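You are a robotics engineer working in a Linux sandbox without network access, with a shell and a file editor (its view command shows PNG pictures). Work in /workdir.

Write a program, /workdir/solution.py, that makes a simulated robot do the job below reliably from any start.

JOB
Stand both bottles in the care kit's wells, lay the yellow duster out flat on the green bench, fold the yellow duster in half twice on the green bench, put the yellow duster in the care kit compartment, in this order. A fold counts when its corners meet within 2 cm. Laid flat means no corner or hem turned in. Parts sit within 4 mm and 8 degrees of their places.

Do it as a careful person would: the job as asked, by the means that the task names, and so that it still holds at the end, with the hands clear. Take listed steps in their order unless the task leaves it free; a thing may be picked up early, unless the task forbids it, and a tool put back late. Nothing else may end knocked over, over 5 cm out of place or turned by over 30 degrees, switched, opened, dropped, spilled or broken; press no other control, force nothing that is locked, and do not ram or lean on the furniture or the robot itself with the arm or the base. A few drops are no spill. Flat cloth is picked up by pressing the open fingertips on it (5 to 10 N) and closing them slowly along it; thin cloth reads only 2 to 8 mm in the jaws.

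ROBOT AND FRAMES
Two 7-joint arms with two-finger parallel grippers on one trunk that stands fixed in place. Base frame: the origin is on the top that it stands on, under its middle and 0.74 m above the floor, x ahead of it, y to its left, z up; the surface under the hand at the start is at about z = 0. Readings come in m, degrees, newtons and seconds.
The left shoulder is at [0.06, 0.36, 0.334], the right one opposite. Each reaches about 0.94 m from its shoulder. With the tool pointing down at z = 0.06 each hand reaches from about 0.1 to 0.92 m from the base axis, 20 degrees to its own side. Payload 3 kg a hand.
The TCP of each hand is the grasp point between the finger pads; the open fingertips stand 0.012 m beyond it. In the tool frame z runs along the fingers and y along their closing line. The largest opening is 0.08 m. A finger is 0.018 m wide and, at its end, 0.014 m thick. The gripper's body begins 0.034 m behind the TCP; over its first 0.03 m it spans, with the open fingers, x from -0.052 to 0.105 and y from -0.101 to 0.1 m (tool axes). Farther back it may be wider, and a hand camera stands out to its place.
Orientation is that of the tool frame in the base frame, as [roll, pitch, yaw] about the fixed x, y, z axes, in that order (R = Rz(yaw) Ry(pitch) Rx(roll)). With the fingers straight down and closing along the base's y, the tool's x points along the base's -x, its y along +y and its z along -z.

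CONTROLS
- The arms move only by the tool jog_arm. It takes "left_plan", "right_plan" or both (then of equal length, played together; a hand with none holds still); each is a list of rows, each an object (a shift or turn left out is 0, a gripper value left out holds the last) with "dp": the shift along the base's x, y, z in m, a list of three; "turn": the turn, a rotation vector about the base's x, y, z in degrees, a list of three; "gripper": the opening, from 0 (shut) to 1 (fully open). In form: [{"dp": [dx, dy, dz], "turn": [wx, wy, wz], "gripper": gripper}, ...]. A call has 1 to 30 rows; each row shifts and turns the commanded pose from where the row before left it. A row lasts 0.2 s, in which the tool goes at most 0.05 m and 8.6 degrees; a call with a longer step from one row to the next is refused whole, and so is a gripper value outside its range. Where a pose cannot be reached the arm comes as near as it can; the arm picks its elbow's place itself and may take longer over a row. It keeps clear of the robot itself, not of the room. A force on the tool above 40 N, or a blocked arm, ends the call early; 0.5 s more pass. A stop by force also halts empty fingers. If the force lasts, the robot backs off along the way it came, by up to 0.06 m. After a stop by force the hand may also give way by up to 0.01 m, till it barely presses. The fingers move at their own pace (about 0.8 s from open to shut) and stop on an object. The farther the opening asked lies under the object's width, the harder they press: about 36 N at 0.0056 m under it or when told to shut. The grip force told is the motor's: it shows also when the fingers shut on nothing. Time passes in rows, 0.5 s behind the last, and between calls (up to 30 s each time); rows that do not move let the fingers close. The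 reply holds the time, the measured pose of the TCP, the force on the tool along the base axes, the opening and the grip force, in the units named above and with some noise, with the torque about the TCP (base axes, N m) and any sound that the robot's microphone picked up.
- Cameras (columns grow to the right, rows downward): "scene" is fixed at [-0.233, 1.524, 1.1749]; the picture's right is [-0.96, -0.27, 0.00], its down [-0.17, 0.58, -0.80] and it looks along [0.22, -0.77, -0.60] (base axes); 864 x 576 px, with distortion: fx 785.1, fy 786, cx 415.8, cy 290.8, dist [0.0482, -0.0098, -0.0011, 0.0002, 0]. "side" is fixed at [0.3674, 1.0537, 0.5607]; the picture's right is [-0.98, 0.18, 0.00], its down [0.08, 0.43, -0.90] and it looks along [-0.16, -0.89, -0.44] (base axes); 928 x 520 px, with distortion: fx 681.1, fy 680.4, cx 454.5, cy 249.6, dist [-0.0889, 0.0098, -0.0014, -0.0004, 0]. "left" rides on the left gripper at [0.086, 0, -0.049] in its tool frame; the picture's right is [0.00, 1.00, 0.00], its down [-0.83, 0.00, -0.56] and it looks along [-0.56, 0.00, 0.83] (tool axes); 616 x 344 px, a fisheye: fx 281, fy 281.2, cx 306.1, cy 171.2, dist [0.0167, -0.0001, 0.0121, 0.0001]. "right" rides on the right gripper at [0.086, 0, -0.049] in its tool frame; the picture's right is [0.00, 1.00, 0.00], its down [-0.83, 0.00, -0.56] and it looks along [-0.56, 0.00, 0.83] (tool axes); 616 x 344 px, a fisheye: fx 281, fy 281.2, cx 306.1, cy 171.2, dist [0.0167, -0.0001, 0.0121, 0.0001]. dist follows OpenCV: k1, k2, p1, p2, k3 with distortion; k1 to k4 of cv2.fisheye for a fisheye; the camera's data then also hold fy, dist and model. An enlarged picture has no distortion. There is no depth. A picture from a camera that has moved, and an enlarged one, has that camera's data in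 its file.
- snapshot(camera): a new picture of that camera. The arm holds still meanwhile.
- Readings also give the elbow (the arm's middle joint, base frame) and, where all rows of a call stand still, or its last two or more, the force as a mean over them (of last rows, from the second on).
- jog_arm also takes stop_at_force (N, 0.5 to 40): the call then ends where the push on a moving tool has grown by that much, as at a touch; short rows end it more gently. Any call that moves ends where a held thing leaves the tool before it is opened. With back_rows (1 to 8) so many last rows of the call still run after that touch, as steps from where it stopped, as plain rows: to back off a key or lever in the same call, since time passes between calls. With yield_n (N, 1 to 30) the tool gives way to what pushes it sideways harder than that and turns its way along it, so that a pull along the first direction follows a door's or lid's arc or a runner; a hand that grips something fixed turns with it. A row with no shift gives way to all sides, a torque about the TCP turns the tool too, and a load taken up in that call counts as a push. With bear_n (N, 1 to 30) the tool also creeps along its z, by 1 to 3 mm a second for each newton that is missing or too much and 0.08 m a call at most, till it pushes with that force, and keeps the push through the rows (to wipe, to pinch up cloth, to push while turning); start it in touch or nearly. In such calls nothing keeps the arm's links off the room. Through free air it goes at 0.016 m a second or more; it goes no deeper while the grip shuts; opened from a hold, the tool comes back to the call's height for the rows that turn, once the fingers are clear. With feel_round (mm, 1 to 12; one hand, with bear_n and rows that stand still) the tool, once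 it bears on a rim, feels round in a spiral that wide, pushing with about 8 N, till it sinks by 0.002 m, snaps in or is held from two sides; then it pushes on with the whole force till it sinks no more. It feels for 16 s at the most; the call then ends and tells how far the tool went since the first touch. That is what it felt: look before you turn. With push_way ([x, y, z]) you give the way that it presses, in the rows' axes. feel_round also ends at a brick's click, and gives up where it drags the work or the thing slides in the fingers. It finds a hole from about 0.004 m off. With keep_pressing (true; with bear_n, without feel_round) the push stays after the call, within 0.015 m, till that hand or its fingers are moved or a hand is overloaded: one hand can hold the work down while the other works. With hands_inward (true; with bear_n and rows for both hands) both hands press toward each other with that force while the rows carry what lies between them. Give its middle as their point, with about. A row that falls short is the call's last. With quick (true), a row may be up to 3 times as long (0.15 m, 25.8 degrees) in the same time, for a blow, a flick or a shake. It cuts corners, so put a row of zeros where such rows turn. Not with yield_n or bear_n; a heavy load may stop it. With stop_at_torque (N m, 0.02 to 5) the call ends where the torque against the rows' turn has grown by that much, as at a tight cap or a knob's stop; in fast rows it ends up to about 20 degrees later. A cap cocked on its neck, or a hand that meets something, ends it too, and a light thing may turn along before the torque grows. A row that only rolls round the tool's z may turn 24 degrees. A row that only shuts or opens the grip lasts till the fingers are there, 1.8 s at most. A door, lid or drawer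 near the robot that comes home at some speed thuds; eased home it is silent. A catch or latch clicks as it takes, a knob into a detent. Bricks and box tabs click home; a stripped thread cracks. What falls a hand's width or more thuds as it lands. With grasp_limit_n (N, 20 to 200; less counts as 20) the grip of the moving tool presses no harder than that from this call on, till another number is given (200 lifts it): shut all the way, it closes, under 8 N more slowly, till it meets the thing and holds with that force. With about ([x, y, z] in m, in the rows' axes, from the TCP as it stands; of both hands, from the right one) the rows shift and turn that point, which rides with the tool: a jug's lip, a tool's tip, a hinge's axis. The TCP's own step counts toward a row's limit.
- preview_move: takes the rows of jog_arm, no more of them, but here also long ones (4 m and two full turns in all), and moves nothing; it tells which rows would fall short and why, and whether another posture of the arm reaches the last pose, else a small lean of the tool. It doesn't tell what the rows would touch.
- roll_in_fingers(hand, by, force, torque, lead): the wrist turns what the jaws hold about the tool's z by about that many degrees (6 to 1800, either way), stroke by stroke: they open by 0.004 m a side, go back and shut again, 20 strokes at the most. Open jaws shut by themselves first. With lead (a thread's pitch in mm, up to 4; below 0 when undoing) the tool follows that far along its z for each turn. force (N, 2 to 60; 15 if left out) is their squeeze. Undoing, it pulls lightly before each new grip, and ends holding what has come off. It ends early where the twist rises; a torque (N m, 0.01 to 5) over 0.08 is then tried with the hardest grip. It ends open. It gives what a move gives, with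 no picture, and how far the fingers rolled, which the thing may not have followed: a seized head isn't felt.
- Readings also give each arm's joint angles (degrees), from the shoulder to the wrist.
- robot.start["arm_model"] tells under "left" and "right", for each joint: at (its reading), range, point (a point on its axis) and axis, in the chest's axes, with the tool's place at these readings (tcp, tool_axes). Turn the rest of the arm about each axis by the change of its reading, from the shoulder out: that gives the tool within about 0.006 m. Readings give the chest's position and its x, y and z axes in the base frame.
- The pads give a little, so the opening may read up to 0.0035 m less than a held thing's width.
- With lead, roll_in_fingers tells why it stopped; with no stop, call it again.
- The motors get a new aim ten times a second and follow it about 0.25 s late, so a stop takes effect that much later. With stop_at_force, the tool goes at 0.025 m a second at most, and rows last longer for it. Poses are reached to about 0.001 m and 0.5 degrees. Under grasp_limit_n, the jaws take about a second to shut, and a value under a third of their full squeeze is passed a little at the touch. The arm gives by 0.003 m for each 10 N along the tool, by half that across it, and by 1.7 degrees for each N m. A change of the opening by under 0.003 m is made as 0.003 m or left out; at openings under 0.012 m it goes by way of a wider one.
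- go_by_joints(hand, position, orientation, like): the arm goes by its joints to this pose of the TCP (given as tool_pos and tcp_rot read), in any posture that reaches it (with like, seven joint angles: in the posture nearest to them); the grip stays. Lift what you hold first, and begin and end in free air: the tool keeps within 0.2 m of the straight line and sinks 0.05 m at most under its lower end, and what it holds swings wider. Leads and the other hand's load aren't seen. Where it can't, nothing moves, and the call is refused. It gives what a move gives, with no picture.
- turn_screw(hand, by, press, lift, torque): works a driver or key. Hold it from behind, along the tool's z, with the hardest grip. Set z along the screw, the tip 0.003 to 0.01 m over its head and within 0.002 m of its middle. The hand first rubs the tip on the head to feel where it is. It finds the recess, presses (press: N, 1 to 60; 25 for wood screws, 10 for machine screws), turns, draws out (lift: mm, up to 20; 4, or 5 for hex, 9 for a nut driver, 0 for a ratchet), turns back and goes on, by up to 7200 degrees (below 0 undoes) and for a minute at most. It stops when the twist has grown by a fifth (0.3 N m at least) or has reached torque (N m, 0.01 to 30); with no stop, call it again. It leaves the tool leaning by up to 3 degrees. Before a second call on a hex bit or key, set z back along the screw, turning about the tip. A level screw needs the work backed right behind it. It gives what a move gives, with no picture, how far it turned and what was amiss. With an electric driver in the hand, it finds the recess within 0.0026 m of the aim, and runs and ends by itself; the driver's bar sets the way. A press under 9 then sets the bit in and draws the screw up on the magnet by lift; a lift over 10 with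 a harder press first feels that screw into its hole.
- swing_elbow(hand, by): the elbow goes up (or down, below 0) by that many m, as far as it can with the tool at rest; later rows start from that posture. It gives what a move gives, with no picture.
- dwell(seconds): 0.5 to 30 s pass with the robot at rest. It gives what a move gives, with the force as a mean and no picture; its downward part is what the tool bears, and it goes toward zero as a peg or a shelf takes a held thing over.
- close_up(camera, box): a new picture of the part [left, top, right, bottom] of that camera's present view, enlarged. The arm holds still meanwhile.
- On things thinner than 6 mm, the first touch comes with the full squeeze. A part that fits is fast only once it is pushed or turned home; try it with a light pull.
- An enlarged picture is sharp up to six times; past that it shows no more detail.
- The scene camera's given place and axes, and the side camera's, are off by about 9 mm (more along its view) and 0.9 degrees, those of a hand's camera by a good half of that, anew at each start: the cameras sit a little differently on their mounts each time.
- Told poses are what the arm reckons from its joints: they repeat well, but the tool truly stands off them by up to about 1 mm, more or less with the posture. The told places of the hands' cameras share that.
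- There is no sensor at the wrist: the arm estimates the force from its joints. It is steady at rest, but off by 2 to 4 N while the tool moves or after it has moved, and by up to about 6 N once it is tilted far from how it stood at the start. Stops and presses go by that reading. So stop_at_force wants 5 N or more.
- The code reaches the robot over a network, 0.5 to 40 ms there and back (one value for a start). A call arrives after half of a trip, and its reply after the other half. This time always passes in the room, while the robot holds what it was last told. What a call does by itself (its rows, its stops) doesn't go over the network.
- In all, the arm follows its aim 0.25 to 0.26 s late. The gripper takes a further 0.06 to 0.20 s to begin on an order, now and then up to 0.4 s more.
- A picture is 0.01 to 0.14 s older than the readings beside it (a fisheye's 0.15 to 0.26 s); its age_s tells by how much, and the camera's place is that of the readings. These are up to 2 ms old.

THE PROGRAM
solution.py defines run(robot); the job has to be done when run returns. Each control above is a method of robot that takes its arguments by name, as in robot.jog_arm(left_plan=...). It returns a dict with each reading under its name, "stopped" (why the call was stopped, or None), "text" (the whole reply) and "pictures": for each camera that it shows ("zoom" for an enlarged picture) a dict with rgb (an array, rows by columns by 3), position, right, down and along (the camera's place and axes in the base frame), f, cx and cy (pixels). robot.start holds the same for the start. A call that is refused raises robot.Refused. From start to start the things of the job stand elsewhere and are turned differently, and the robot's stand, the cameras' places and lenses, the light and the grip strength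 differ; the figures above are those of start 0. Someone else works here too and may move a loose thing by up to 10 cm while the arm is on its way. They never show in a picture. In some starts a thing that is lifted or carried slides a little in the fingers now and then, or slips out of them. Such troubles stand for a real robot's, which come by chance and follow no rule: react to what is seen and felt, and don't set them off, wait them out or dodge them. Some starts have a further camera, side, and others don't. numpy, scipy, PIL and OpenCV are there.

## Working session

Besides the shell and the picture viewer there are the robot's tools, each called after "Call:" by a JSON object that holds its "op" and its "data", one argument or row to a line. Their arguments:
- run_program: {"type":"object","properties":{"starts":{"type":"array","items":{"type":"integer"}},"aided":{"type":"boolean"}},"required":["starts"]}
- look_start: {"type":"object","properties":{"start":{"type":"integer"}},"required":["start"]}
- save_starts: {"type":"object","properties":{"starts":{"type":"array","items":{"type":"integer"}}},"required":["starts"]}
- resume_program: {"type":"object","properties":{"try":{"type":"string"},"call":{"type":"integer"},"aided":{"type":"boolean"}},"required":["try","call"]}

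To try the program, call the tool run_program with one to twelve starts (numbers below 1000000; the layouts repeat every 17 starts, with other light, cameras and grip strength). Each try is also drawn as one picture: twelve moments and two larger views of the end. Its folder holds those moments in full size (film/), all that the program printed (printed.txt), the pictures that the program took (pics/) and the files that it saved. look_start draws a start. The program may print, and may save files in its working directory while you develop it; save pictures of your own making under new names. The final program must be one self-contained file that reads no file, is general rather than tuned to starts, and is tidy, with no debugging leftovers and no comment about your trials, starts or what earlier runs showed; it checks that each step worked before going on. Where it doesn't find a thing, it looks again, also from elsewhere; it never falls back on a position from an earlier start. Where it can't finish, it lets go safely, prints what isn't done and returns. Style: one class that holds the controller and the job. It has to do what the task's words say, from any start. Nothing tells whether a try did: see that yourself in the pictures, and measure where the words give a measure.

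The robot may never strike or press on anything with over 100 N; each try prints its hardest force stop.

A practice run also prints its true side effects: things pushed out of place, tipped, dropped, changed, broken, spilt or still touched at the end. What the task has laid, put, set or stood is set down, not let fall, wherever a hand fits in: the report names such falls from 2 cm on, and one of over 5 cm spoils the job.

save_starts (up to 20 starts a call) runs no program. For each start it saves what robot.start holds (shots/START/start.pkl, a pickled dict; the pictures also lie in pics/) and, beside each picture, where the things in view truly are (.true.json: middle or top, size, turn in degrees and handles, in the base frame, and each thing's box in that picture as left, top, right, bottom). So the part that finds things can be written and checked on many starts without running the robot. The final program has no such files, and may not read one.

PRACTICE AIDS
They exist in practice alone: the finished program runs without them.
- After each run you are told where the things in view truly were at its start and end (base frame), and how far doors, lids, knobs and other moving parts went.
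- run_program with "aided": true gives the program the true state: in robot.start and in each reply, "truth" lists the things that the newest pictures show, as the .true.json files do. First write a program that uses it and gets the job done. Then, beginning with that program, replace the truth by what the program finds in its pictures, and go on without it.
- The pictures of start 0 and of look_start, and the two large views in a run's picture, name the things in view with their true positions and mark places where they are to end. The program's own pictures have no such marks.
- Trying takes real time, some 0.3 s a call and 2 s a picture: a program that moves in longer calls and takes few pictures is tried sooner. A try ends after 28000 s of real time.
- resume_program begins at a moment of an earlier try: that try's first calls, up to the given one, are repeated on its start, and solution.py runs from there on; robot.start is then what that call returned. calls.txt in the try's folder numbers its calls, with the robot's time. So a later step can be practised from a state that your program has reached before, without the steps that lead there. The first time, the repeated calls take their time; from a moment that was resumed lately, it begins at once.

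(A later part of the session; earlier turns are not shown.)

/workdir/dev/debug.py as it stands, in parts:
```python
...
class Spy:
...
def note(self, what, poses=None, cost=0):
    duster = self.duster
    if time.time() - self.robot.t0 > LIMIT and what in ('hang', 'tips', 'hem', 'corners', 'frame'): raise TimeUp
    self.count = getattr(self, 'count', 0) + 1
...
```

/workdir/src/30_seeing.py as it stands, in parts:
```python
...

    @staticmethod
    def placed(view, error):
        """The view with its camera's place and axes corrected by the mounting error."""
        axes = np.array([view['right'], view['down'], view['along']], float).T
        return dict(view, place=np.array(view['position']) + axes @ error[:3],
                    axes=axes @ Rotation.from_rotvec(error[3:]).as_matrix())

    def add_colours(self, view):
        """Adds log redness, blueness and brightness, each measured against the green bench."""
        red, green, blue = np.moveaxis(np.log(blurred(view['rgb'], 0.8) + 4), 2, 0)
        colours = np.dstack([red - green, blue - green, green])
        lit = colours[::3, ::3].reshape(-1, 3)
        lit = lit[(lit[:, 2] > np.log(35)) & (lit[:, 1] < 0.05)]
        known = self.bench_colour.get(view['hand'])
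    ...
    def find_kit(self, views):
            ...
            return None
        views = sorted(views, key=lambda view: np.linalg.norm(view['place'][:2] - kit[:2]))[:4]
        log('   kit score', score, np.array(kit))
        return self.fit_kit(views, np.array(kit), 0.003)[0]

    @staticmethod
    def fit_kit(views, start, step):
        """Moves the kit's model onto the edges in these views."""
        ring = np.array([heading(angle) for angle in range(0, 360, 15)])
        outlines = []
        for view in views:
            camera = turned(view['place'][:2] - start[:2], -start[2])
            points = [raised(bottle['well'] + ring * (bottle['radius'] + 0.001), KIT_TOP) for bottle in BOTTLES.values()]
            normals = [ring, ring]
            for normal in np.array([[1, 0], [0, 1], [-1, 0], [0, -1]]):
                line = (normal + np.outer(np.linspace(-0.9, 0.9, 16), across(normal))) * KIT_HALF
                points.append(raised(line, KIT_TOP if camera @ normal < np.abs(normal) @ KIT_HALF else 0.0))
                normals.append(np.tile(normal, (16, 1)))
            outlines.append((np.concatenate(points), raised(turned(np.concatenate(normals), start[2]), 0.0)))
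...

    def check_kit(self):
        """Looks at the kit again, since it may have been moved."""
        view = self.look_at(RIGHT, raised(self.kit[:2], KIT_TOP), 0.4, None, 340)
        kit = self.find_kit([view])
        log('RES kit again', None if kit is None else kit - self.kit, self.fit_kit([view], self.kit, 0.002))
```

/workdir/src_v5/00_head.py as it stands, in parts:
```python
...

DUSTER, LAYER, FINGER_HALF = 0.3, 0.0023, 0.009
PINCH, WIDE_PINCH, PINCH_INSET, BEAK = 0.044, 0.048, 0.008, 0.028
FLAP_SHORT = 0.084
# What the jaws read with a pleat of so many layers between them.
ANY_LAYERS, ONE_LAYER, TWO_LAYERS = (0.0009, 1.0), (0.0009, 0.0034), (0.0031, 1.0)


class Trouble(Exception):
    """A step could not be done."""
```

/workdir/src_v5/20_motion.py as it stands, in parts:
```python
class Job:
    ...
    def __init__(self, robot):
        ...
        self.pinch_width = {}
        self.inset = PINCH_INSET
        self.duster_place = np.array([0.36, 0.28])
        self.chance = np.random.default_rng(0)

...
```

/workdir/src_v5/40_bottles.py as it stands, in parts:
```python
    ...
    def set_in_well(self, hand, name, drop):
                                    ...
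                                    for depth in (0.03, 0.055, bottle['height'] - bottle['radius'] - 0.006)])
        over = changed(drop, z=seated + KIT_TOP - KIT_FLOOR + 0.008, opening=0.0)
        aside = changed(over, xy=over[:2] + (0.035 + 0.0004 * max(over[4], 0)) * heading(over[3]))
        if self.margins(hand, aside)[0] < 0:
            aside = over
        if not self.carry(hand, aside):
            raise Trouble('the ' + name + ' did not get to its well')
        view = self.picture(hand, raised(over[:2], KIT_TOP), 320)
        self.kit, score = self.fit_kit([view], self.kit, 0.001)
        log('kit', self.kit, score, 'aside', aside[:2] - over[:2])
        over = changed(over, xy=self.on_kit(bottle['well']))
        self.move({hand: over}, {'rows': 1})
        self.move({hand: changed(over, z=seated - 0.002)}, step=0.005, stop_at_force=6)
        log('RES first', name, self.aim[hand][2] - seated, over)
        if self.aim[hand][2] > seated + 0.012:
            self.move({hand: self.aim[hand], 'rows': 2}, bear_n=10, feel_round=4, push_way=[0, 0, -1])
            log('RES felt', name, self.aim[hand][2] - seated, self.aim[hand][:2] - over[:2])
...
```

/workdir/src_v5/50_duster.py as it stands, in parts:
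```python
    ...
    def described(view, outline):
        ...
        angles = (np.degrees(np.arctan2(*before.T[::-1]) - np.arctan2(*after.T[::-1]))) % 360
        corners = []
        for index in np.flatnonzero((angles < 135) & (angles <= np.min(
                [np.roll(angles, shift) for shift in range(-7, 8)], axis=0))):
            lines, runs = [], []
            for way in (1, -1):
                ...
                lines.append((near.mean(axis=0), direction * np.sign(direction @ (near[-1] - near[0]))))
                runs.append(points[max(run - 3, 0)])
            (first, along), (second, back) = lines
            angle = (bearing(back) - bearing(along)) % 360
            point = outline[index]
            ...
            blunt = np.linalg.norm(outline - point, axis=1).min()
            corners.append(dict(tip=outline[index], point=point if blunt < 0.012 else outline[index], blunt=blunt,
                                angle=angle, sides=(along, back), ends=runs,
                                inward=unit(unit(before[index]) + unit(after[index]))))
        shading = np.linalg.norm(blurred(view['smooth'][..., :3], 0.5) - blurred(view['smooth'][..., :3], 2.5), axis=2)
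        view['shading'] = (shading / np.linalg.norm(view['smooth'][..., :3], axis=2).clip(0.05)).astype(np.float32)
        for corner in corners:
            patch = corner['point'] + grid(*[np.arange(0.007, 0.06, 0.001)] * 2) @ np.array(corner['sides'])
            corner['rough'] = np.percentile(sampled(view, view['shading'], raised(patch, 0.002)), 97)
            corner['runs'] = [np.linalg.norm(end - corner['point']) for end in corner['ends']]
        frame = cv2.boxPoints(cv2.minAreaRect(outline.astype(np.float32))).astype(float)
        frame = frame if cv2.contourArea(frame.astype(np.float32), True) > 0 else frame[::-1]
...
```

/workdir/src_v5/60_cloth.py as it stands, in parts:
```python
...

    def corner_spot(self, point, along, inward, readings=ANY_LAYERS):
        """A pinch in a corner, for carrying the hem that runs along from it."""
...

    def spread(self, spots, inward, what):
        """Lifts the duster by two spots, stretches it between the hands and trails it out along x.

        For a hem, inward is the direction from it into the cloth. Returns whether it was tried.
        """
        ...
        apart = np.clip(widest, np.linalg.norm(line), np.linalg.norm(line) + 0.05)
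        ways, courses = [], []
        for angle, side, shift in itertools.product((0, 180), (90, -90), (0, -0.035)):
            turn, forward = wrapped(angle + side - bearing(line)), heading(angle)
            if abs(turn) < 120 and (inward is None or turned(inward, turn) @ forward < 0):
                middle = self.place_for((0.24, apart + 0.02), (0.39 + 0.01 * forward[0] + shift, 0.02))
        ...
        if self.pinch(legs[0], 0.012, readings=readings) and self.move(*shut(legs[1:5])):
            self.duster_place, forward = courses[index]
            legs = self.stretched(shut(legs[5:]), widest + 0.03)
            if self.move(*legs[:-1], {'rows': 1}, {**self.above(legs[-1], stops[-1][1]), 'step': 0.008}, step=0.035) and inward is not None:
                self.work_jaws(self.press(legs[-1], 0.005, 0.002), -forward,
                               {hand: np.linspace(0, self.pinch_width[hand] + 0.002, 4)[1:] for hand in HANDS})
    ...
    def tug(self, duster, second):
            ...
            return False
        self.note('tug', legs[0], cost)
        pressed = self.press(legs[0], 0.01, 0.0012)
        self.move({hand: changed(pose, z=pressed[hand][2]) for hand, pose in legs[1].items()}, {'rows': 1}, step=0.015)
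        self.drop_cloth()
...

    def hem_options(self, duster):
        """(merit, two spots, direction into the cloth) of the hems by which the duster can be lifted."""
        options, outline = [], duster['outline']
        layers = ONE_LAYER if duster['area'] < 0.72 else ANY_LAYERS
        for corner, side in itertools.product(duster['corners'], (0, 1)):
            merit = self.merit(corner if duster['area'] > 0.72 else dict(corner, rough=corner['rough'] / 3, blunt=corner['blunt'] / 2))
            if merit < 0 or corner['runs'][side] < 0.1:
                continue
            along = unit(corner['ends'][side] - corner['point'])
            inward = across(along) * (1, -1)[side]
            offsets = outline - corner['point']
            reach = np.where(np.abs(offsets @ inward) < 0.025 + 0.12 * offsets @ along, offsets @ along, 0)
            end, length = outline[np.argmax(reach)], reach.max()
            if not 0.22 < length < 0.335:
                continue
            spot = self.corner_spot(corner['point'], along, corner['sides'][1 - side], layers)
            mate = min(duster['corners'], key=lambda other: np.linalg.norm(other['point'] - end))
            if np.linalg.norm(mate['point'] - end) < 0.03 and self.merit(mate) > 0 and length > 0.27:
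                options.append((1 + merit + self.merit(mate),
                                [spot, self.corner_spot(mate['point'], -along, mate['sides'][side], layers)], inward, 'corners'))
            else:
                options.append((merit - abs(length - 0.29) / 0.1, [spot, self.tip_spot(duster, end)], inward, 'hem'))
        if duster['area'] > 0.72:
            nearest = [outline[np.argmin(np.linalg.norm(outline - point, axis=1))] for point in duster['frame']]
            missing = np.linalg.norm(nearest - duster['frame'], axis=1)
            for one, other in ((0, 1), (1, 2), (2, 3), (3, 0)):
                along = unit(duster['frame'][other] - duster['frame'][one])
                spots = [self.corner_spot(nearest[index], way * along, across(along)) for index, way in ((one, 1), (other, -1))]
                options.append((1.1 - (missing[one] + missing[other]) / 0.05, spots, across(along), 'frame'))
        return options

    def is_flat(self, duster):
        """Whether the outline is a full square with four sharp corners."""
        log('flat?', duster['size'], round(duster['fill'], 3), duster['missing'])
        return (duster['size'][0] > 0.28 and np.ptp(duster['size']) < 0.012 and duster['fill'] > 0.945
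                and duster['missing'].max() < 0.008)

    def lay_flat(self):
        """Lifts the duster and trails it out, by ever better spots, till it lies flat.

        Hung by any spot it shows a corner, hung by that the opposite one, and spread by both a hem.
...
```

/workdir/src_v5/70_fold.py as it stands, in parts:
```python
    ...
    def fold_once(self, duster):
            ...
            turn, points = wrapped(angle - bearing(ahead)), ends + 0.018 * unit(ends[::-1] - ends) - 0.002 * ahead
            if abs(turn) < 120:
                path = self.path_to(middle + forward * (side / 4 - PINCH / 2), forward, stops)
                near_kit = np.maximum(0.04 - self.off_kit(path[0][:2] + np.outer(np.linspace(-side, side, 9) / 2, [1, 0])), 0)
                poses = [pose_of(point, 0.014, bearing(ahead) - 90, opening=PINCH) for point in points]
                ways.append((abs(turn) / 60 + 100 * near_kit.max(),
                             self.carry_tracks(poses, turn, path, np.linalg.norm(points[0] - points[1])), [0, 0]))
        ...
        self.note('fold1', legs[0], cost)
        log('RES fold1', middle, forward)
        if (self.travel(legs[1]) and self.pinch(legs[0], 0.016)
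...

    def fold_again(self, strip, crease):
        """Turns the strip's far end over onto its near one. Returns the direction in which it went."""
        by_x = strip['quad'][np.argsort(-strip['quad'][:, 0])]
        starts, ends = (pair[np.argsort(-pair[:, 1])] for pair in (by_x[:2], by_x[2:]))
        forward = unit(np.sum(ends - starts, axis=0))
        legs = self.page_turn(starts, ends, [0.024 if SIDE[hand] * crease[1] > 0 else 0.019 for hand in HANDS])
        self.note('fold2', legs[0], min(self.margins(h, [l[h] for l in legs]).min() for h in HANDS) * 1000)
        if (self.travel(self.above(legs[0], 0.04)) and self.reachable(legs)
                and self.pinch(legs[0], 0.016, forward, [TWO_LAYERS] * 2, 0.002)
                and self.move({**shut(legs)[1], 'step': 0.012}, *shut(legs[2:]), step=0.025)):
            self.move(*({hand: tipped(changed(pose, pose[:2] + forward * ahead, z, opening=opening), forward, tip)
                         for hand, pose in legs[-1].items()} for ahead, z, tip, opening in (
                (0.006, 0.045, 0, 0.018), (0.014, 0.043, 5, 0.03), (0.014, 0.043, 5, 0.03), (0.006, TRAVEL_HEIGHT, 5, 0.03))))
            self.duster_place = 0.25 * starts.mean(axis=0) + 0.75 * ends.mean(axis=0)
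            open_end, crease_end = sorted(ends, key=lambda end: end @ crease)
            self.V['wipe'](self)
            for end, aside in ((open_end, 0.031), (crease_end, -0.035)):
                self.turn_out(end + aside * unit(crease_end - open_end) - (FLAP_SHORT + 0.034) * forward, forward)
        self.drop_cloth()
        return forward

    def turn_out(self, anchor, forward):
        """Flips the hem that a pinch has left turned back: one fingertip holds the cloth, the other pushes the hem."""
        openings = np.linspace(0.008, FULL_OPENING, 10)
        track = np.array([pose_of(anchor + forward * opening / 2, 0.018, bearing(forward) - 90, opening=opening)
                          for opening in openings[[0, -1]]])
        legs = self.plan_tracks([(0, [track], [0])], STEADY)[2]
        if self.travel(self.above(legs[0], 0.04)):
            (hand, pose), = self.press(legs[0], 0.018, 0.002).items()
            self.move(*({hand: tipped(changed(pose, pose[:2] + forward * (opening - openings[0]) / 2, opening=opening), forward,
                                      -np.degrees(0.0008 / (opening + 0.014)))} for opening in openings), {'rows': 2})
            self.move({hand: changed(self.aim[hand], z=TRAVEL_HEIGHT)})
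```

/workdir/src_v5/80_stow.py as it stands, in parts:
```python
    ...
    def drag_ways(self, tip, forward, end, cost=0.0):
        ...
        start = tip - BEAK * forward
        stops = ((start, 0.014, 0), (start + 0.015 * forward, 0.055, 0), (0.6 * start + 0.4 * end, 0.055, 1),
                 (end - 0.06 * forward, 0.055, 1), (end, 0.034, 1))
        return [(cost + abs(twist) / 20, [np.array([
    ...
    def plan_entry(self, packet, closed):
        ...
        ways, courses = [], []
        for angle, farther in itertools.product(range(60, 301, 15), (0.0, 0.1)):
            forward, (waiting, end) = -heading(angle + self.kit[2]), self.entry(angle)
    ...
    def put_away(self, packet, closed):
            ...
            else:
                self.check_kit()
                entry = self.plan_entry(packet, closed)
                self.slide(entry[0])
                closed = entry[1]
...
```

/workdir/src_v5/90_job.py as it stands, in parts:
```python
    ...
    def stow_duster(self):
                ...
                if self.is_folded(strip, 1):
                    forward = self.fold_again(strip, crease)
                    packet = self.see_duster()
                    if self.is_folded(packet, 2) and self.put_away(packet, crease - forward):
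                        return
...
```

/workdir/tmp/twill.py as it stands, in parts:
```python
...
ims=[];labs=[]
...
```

```bash
cd /workdir && python3 - <<'EOF'
import re
def sub(path, old, new, count=1):
    t=open(path).read(); assert old in t, (path, old[:60]); open(path,'w').write(t.replace(old,new,count))
def between(path, a, b, new):
    t=open(path).read(); i=t.index(a); k=len(t) if b is None else t.index(b,i); open(path,'w').write(t[:i]+new+t[k:])

sub('src/10_math.py','''
class Trouble(Exception):
    """A step could not be done."""

''','') if 'class Trouble' in open('src/10_math.py').read() else None
sub('src/00_head.py','PINCH, WIDE_PINCH, PINCH_INSET, BEAK = 0.044, 0.048, 0.008, 0.028','PINCH, WIDE_PINCH, PINCH_INSET, HEM_INSET, BEAK = 0.044, 0.048, 0.008, 0.012, 0.028')
sub('src/00_head.py','''ANY_LAYERS, ONE_LAYER, TWO_LAYERS = (0.0009, 1.0), (0.0009, 0.0034), (0.0031, 1.0)''','''ANY_LAYERS, ONE_LAYER = (0.0009, 1.0), (0.0009, 0.0034)''')
sub('src/20_motion.py','        self.inset = PINCH_INSET\n','        self.laid = np.zeros(2)\n')

# ---- kit
sub('src/30_seeing.py','''        views = sorted(views, key=lambda view: np.linalg.norm(view['place'][:2] - kit[:2]))[:4]
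        log('   kit score', score, np.array(kit))
        return self.fit_kit(views, np.array(kit), 0.003)[0]
''','''        views = sorted(views, key=lambda view: np.linalg.norm(view['place'][:2] - kit[:2]))[:4]
        fits = [self.fit_kit(views, np.array(kit), 0.003)]
        if self.kit is not None and np.linalg.norm(self.kit[:2] - kit[:2]) < 0.02:
            edges, strength = self.fit_kit(views, self.kit, 0.001)
            fits.append((edges, 1.15 * strength))
        log('   kit score', score, np.array(kit), fits)
        return max(fits, key=lambda fit: fit[1])[0]

    def follow_kit(self, views):
        """Updates where the kit and the bottles in it stand. Returns whether it was seen."""
        kit = self.find_kit(views)
        if kit is not None:
            self.kit = kit
            self.bottles.update({name: (self.on_kit(BOTTLES[name]['well']), floor)
                                 for name, (_, floor) in self.bottles.items() if floor})
        return kit is not None
''')
between('src/30_seeing.py','    def check_kit(self):',None,'''    def check_kit(self):
        """Looks at the kit again, since it may have been moved; from elsewhere too, if it isn't seen."""
        views = []
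        for yaw, distance in ((None, 0.4), (45, 0.46), (-45, 0.46)):
            views.append(self.look_at(RIGHT, raised(self.kit[:2], KIT_TOP), distance, yaw, 340))
            if self.follow_kit(views):
                return self.map_bench(views)
        raise Trouble('the care kit is not to be seen')
''')
between('src/40_bottles.py',"        over = changed(drop, z=seated + KIT_TOP","        self.move({hand: over}, {'rows': 1})",'''        over = changed(drop, z=seated + KIT_TOP - KIT_FLOOR + 0.008, opening=0.0)
        for _ in range(4):
            aside = changed(over, xy=over[:2] + (0.035 + 0.0004 * max(over[4], 0)) * heading(over[3]))
            if not self.carry(hand, aside if self.margins(hand, aside)[0] > 0 else over):
                raise Trouble('the ' + name + ' did not get to its well')
            self.follow_kit([self.picture(hand, raised(over[:2], KIT_TOP), 320)])
            log('RES kit', self.kit)
            expected, over = over, changed(over, xy=self.on_kit(bottle['well']))
            if np.linalg.norm(over - expected) < 0.008:
                break
            turns = np.arange(-90.0, 91, 10)
            poses = changed(np.tile(over, (len(turns), 1)), yaw=over[3] + turns)
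            lack = np.maximum(0.011 - np.minimum(self.margins(hand, poses), self.margins(hand, changed(poses, z=seated))), 0)
            over = poses[np.argmin(300 * lack + np.abs(turns) / 150)]
''')

# ---- seeing the duster
sub('src/50_duster.py','''        corners = []
        for index in np.flatnonzero''','''        inward = unit(np.roll(outline, -3, axis=0) - np.roll(outline, 3, axis=0))[:, None, ::-1] * [-1, 1]
        bands = sampled(view, np.log(view['smooth'][..., :2].clip(0.02)).mean(axis=2),
                        raised(outline[:, None] + inward * np.array([[2, 3, 4, 12, 15, 18]]).T / 1000, 0.002))
        rounding = np.abs(bands[:, :3].mean(axis=1) - bands[:, 3:].mean(axis=1))
        corners = []
        for index in np.flatnonzero''')
sub('src/50_duster.py',"lines, runs = [], []","lines, runs, shades = [], [], []")
sub('src/50_duster.py',"""                runs.append(points[max(run - 3, 0)])
""","""                runs.append(points[max(run - 3, 0)])
                shades.append([rounding[(index + way * np.arange(6, end)) % count].mean() for end in (22, run)])
""")
between('src/50_duster.py',"            corners.append(dict(tip=","        shading = ","""            near, whole = np.transpose(shades)
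            corners.append(dict(tip=outline[index], point=point if blunt < 0.012 else outline[index], blunt=blunt,
                                merit=-0.9 * np.log(near.sum() + 0.003) - 0.04 * abs(angle - 90) - 1.5,
                                hems=-0.55 * np.log(whole + 0.003) - 200 * blunt - 0.7, sides=(along, back), ends=runs,
                                runs=np.linalg.norm(np.array(runs) - point, axis=1)))
""")
between('src/50_duster.py',"        for corner in corners:\n            patch","        frame = cv2.boxPoints","")
t=open('src/50_duster.py').read()+'''
    @staticmethod
    def curling_corners(duster):
        """The two corners on the diagonal that crosses the twill's ribs, which are the ones that curl."""
        count, cell, view = 320, 0.0005, duster['view']
        weave = top_view(view, np.log(view['rgb'][..., :2].mean(axis=2) + 4), duster['middle'] - count * cell / 2,
                         (count, count), cell, 0.002)
        power = np.abs(np.fft.fft2((weave - blurred(weave, 8)) * np.outer(*[np.hanning(count)] * 2))) ** 2
        waves = grid(*[np.fft.fftfreq(count, cell)] * 2)
        ribs = np.abs(np.linalg.norm(waves, axis=1) * TWILL - 1) < 0.2
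        return max((duster['quad'][first::2] for first in (0, 1)), key=lambda pair: power.ravel()[
            ribs & (np.abs(unit(waves) @ unit(pair[1] - pair[0])) > 0.98)].max())
'''
open('src/50_duster.py','w').write(t)
sub('src/00_head.py','DUSTER, LAYER, FINGER_HALF = 0.3, 0.0023, 0.009','DUSTER, LAYER, TWILL, FINGER_HALF = 0.3, 0.0023, 0.0095, 0.009')

# ---- flatten
t=open('src/60_cloth.py').read().replace('self.inset','HEM_INSET'); open('src/60_cloth.py','w').write(t)
sub('src/60_cloth.py','''    def corner_spot(self, point,''','''    @staticmethod
    def corner_spot(point,''')
sub('src/60_cloth.py','def spread(self, spots, inward, what):','def spread(self, spots, inward, what, over=False):')
sub('src/60_cloth.py','''For a hem, inward is the direction from it into the cloth. Returns whether it was tried.''','''For a hem, inward is the direction from it into the cloth, and over turns the duster onto its other face.
        Returns whether it was tried.''')
sub('src/60_cloth.py','(inward is None or turned(inward, turn) @ forward < 0)','(inward is None or (turned(inward, turn) @ forward > 0) == over)')
sub('src/60_cloth.py','''            self.duster_place, forward = courses[index]
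            legs''','''            self.duster_place, self.laid = courses[index]
            legs''')
sub('src/60_cloth.py','''step=0.035) and inward is not None:
                self.work_jaws(self.press(legs[-1], 0.005, 0.002), -forward,''','''step=0.035) and inward is not None and not over:
                self.work_jaws(self.press(legs[-1], 0.005, 0.002), -self.laid,''')
between('src/60_cloth.py','''    @staticmethod
    def merit(corner):''',None,'''    def hem_options(self, duster):
        """(merit, two spots, direction into the cloth) of the hems by which the duster can be lifted.

        A merit is the log odds of having the duster's own hem and corners there, rather than folds.
        """
        options, outline, spread_out = [], duster['outline'], duster['area'] > 0.72
        layers = ANY_LAYERS if spread_out else ONE_LAYER

        def merit_of(corner, side):
            patch = corner['point'] + grid(*[np.arange(0.007, 0.06, 0.001)] * 2) @ np.array(corner['sides'])
            return corner['merit'] + corner['hems'][side] - spread_out * np.percentile(self.shading_at(duster, patch), 97) / 0.03

        for corner, side in itertools.product(duster['corners'], (0, 1)):
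            along = unit(corner['ends'][side] - corner['point'])
            inward = across(along) * (1, -1)[side]
            offsets = outline - corner['point']
            reach = np.where(np.abs(offsets @ inward) < 0.025 + 0.12 * offsets @ along, offsets @ along, 0)
            end, length = outline[np.argmax(reach)], reach.max()
            if corner['runs'][side] < 0.07 or not 0.22 < length < 0.335:
                continue
            spot, merit = self.corner_spot(corner['point'], along, corner['sides'][1 - side], layers), merit_of(corner, side)
            mate = min(duster['corners'], key=lambda other: np.linalg.norm(other['point'] - end))
            if np.linalg.norm(mate['point'] - end) < 0.03 and merit_of(mate, 1 - side) > -0.5 and length > 0.27:
                options.append((1.5 + (merit + merit_of(mate, 1 - side)) / 2,
                                [spot, self.corner_spot(mate['point'], -along, mate['sides'][side], layers)], inward, 'corners'))
            elif not spread_out or merit > 0:
                options.append((merit - 9 * abs(length - 0.29) - spread_out, [spot, self.tip_spot(duster, end)], inward, 'hem'))
        if spread_out:
            options += [(1.5 - duster['missing'][[index, index - 1]].sum() / 0.02, *self.frame_hem(duster, index), 'frame')
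                        for index in range(4)]
        return options

    def frame_hem(self, duster, index):
        """The two spots of the hem that ends at this corner of a spread duster, and the direction into the cloth."""
        frame, outline = duster['frame'][[index - 1, index]], duster['outline']
        along = unit(frame[1] - frame[0])
        nearest = [outline[np.argmin(np.linalg.norm(outline - point, axis=1))] for point in frame]
        return [self.corner_spot(point, way * along, across(along)) for point, way in zip(nearest, (1, -1))], across(along)

    def turn_out(self, anchor, forward):
        """Flips a hem or corner that lies turned back: one fingertip holds the cloth, the other pushes forward."""
        openings = np.linspace(0.008, FULL_OPENING, 10)
        track = np.array([pose_of(anchor + forward * opening / 2, 0.018, bearing(forward) - 90, opening=opening)
                          for opening in openings[[0, -1]]])
        cost, _, legs = self.plan_tracks([(0, [track], [0])], STEADY)
        log('RES wipe', round(cost, 1), anchor, forward)
        if cost < 2 * WORST_COST and self.travel(self.above(legs[0], 0.04)):
            (hand, pose), = self.press(legs[0], 0.018, 0.002).items()
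            self.move(*({hand: tipped(changed(pose, pose[:2] + forward * (opening - openings[0]) / 2, opening=opening), forward,
                                      -np.degrees(0.0008 / (opening + 0.014)))} for opening in openings), {'rows': 2})
            self.move({hand: changed(self.aim[hand], z=TRAVEL_HEIGHT)})

    def is_flat(self, duster):
        """Whether the outline is a full square with four sharp corners."""
        log('flat?', duster['size'], round(duster['fill'], 3), duster['missing'])
        return (duster['size'][0] > 0.28 and np.ptp(duster['size']) < 0.012 and duster['fill'] > 0.945
                and duster['missing'].max() < 0.008)

    def touch_up(self, duster, tried):
        """Mends a nearly flat duster by a means that isn't yet in the list of those tried. Returns whether there was one.

        A turned corner is wiped out; if it lies underneath, the duster is turned over; a pleat is tugged out.
        """
        if duster['area'] < 0.68 or duster['fill'] < 0.84:
            return False
        turned_in = [index for index in np.argsort(-duster['missing']) if duster['missing'][index] >= 0.008]
        for index in turned_in:
            corner, outward = duster['quad'][index], unit(duster['quad'][index] - duster['middle'])
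            way = tuple(np.sign(turned(outward, 20)))
            if duster['missing'][index] < 0.035 and way not in tried:
                tried.append(way)
                self.note('wipe')
                self.turn_out(corner - (2 * duster['missing'][index] + 0.03) * outward, outward)
                return True
        if turned_in and duster['missing'].max() < 0.02 and duster['size'][0] > 0.25 and 'over' not in tried:
            hems = sorted((turned_in[0], (turned_in[0] + 1) % 4), key=lambda hem: abs(self.frame_hem(duster, hem)[1][1]))
            tried[:] = ['over']
            return any(self.spread(*self.frame_hem(duster, hem), 'flip', True) for hem in hems)
        if duster['missing'].max() < 0.011 and 'over' not in tried and tried.count('tug') < 2:
            tried.append('tug')
            return self.tug(duster, tried.count('tug') == 2 and duster['area'] < self.tugged + 0.02)
        return False

    def lay_flat(self):
        """Lifts the duster and trails it out, by ever better spots, till it lies flat.

        Hung by any spot it shows a corner, hung by that the opposite one, and spread by both a hem.
        """
        best, stalled, hangs, tried, held = 0.0, 0, 0, [], np.array([0.4, -0.5])
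        for _ in range(80):
            duster = self.see_duster()
            if self.is_flat(duster):
                return duster
            if self.touch_up(duster, tried):
                continue
            tried = []
            best, stalled = (duster['area'], 0) if duster['area'] > min(best + 0.05, 0.8) else (best, stalled + 1)
            outline = duster['outline'][::2]
            apart = np.linalg.norm(outline[:, None] - outline, axis=2)
            tips = [self.tip_spot(duster, outline[index]) for index in np.unravel_index(np.argmax(apart), apart.shape)]
            options = [option for option in self.hem_options(duster) if option[0] > stalled - 0.3 or duster['area'] > 0.8]
            options = sorted(options, key=lambda option: self.chance.normal(-option[0], 0.25))[:4]
            if hangs and apart.max() > 0.365 - 0.02 * hangs:
                options.append((0, tips, None, 'tips'))
            log('  merits', stalled, [(round(o[0], 1), o[3]) for o in options], np.round([c['merit'] for c in duster['corners']], 1))
            if stalled < 4 and any(self.spread(*option[1:]) for option in options):
                hangs = 0
                continue
            corners = sorted(duster['corners'], key=lambda corner: -corner['merit'])
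            spots = [self.tip_spot(duster, corner['tip']) for corner in corners if corner['merit'] > 0.8 and min(corner['runs']) > 0.03]
            spots = (spots + sorted(tips, key=lambda spot: -np.linalg.norm(spot[0][:2] - held))) * (hangs < 4)
            ends = map(self.hang_out, spots + [self.tip_spot(duster, point) for point in self.chance.choice(outline, 6)])
            held = next((end for end in ends if end is not None), held)
            best, hangs = 0.0, hangs % 4 + 1
        raise Trouble('the duster does not lie flat')
''')
sub('src/60_cloth.py',"        self.note('tug', legs[0], cost)\n","        self.note('tug', legs[0], cost)\n        self.tugged = duster['area']\n")
sub('src/20_motion.py','        self.laid = np.zeros(2)\n','        self.laid = np.zeros(2)\n        self.tugged = 0.0\n')

# ---- folds
sub('src/70_fold.py','''        ways, courses = [], []
        for turns, angle''','''        ways, courses, curling = [], [], self.curling_corners(duster) - duster['middle']
        for turns, angle''')
sub('src/70_fold.py','''            if abs(turn) < 120:
''','''            beneath = curling[np.argmax(curling @ ahead)]
            if abs(turn) < 135 and turned(beneath, turn)[0] > 0:
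''')
sub('src/70_fold.py','ways.append((abs(turn) / 60 + 100 * near_kit.max(),','ways.append((abs(turn) / 60 + 100 * near_kit.max() + 4 * (beneath @ self.laid < 0),')
sub('src/70_fold.py',"log('RES fold1', middle, forward)","log('RES fold1', middle, forward, 'curling', curling + duster['middle'], 'laid', self.laid, ways[index][0])")
between('src/70_fold.py','    def fold_again(self',None,'''    def fold_again(self, strip, crease):
        """Turns the strip's far end over onto its near one. Returns the direction in which it went."""
        by_x = strip['quad'][np.argsort(-strip['quad'][:, 0])]
        starts, ends = (pair[np.argsort(-pair[:, 1])] for pair in (by_x[:2], by_x[2:]))
        forward = unit(np.sum(ends - starts, axis=0))
        legs = self.page_turn(starts, ends, [0.024 if SIDE[hand] * crease[1] > 0 else 0.019 for hand in HANDS])
        self.note('fold2', legs[0], min(self.margins(h, [l[h] for l in legs]).min() for h in HANDS) * 1000)
        if (self.travel(self.above(legs[0], 0.04)) and self.reachable(legs) and self.pinch(legs[0], 0.016, forward, depth=0.002)
                and self.move({**shut(legs)[1], 'step': 0.012}, *shut(legs[2:]), step=0.025)):
            self.move(*({hand: tipped(changed(pose, pose[:2] + forward * ahead, z, opening=opening), forward, tip)
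                         for hand, pose in legs[-1].items()} for ahead, z, tip, opening in (
                (0.006, 0.045, 0, 0.018), (0.014, 0.043, 5, 0.03), (0.014, 0.043, 5, 0.03), (0.006, TRAVEL_HEIGHT, 5, 0.03))))
            self.duster_place = 0.25 * starts.mean(axis=0) + 0.75 * ends.mean(axis=0)
        self.drop_cloth()
        return forward

    def smooth_fold(self, crease, forward):
        """Wipes out the hem that the second fold has left turned back. Returns the duster if it then lies folded."""
        packet = self.see_duster()
        self.is_folded(packet, 2)
        for _ in range(3):
            if packet['size'][1] > 0.23 or packet['fill'] < 0.8:
                break
            open_end, crease_end = (max(packet['quad'], key=lambda corner: corner @ (forward + way * crease)) for way in (-1, 1))
            along = unit(crease_end - open_end)
            for end, aside in ((open_end, 0.031), (crease_end, -0.035)):
                self.turn_out(end + aside * along - (FLAP_SHORT + 0.034) * forward, forward)
            packet = self.see_duster()
            self.is_folded(packet, 2)
            outward = unit(forward - along)
            self.turn_out(open_end - 0.07 * outward, outward)
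            packet = self.see_duster()
            if self.is_folded(packet, 2):
                return packet
        return None
''')
sub('src/80_stow.py','range(60, 301, 15)','range(90, 271, 15)')
sub('src/80_stow.py','''(0.6 * start + 0.4 * end, 0.055, 1),
                 (end - 0.06 * forward, 0.055, 1)''','''(0.6 * start + 0.4 * end, 0.07, 1),
                 (end - 0.06 * forward, 0.065, 1)''')
sub('src/80_stow.py','''            packet = self.see_duster()
            if not''','''            packet = self.see_duster()
            if self.off_kit(packet['middle']) < 0.05:
                self.follow_kit([packet['view']])
            if not''')
sub('src/90_job.py','''                    forward = self.fold_again(strip, crease)
                    packet = self.see_duster()
                    if self.is_folded(packet, 2) and self.put_away(packet, crease - forward):''','''                    forward = self.fold_again(strip, crease)
                    packet = self.smooth_fold(crease, forward)
                    if packet and self.put_away(packet, crease - forward):''')
sub('src/90_job.py','''            try:
''','''            try:
                self.check_kit()
''')
EOF
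cat > dev/e_all.py <<'EOF'
LIMIT = 2300
def closeup(j, tag, point, yaw=None, distance=0.2):
    hand = LEFT if point[1] > 0 else RIGHT
    v = j.look_at(hand, raised(point, 0.005), distance, yaw, 200)
    keep = {k: v[k] for k in v if k not in ('red', 'blue', 'light', 'bench', 'yellow', 'smooth', 'shading')}
    pickle.dump(dict(view=keep, truth=j.robot.truth['yellow duster'], point=point), open(f'c{j.count:02d}_{tag}.pkl', 'wb'))

def is_folded(j, d, layers):
    C = report(j, f'F{layers}')[:, :2]
    D = np.sort(np.linalg.norm(C[:, None] - C, axis=2), axis=1)
    if layers == 1: return 0.11 < d['size'][0] < 0.2 and d['size'][1] > 0.25 and D[:, 1].max() < 0.035
    return d['size'][1] < 0.2 and d['size'][0] > 0.135 and D.max() < 0.021
Job.is_folded = is_folded

def iron(j, point, outward, depth, seconds):
    anchor = point - 0.05 * outward
    openings = np.linspace(0.008, 0.036, 5)
    track = np.array([pose_of(anchor + outward * opening / 2, 0.018, bearing(outward) - 90, opening=opening) for opening in openings[[0, -1]]])
    cost, _, legs = j.plan_tracks([(0, [track], [0])], STEADY)
    if cost < 20 and j.travel(j.above(legs[0], 0.04)):
        (hand, pose), = j.press(legs[0], 0.018, 0.001).items()
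        j.move(*({hand: tipped(changed(pose, pose[:2] + outward * (opening - openings[0]) / 2, opening=opening), outward,
                                  -np.degrees(0.0008 / (opening + 0.014)))} for opening in openings), {'rows': 2})
        if depth:
            j.move({hand: tipped(changed(j.aim[hand], z=j.aim[hand][2] - depth), outward, 3), 'step': 0.002}, {'rows': 2})
            j.state = j.robot.dwell(seconds=seconds)
            log('RES force', j.state[hand + '_wrist_force'])
        j.move({hand: changed(j.aim[hand], z=TRAVEL_HEIGHT)})
        return hand

plain_see = Job.see_duster
def see(j):
    d = plain_see(j)
    C = np.array(j.robot.truth['yellow duster']['own_corners'])
    if d['area'] > 0.8 and d['fill'] > 0.84 and getattr(j, 'irons', 0) < 2:
        for k in (1, 3):
            i = np.argmin(np.linalg.norm(d['quad'] - C[k, :2], axis=1))
            if C[k, 2] >= 0.007 and np.linalg.norm(d['quad'][i] - C[k, :2]) < 0.02:
                j.irons = getattr(j, 'irons', 0) + 1
                j.note('iron')
                closeup(j, 'curl', d['quad'][i])
                for depth, seconds in ((0, 0), (0.003, 1), (0.006, 10)):
                    hand = iron(j, d['quad'][i], unit(d['quad'][i] - d['middle']), depth, seconds)
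                    if hand is None: break
                    j.picture(hand, raised(d['quad'][i], 0.0), 200)
                    after = j.robot.truth['yellow duster']['own_corners'][k]
                    log('RES IRON', k, C[k], depth, seconds, after)
                    if after[2] < 0.005: break
                return plain_see(j)
    return d
Job.see_duster = see

def run(robot):
    j = Job(Spy(robot))
    j.chance = np.random.default_rng(j.robot.id + 5)
    j.survey()
    for name in BOTTLES:
        try: j.stow_bottle(name)
        except Trouble as t: log('RES trouble', t)
    try:
        j.stow_duster()
        j.note('DONE')
    except TimeUp:
        pass
    j.travel({})
EOF
sed -i "s/what in ('hang', 'tips', 'hem', 'corners', 'frame')/what in ('hang', 'tips', 'hem', 'corners', 'frame', 'flip')/" dev/debug.py
dev/build.sh dev/e_all.py; head -12 src/10_math.py; cat dev/fake.py | head -60
```

```text
1894 solution.py


def unit(vectors):
    return np.asarray(vectors, float) / np.maximum(np.linalg.norm(vectors, axis=-1, keepdims=True), 1e-9)


def dot(one, other):
    return np.sum(one * other, axis=-1)


def angle_between(one, other):
    return np.degrees(np.arccos(np.clip(dot(one, other), -1, 1)))
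"""a kinematic stand-in for the robot: replays a picture, to catch slips of the pen offline"""
import sys,os,pickle,numpy as np
from scipy.spatial.transform import Rotation
class Fake:
    Refused=Exception
    def __init__(s,start):
        s.start=start; s.s={k:v for k,v in start.items() if k!='pictures'}; s.rows=0
    def jog_arm(s,**kw):
        st=dict(s.s); st['stopped']=None; st['text']='clock'
        for h in ('left','right'):
            if h+'_plan' in kw:
                assert 1<=len(kw[h+'_plan'])<=30
                p=np.array(st[h+'_tool_pos']); r=Rotation.from_euler('xyz',st[h+'_tcp_rot'],degrees=True)
                for row in kw[h+'_plan']:
                    assert np.linalg.norm(row['dp'])<=0.05 and np.linalg.norm(row['turn'])<=8.6,row
                    p=p+row['dp']; r=Rotation.from_rotvec(row['turn'],degrees=True)*r
                    st[h+'_opening']=max(row['gripper']*0.08,0.002)
                st[h+'_tool_pos']=p.round(4).tolist(); st[h+'_tcp_rot']=r.as_euler('xyz',degrees=True).tolist(); n=len(kw[h+'_plan'])
        st['clock']+=0.2*n+0.5; s.s=st
        return st
```

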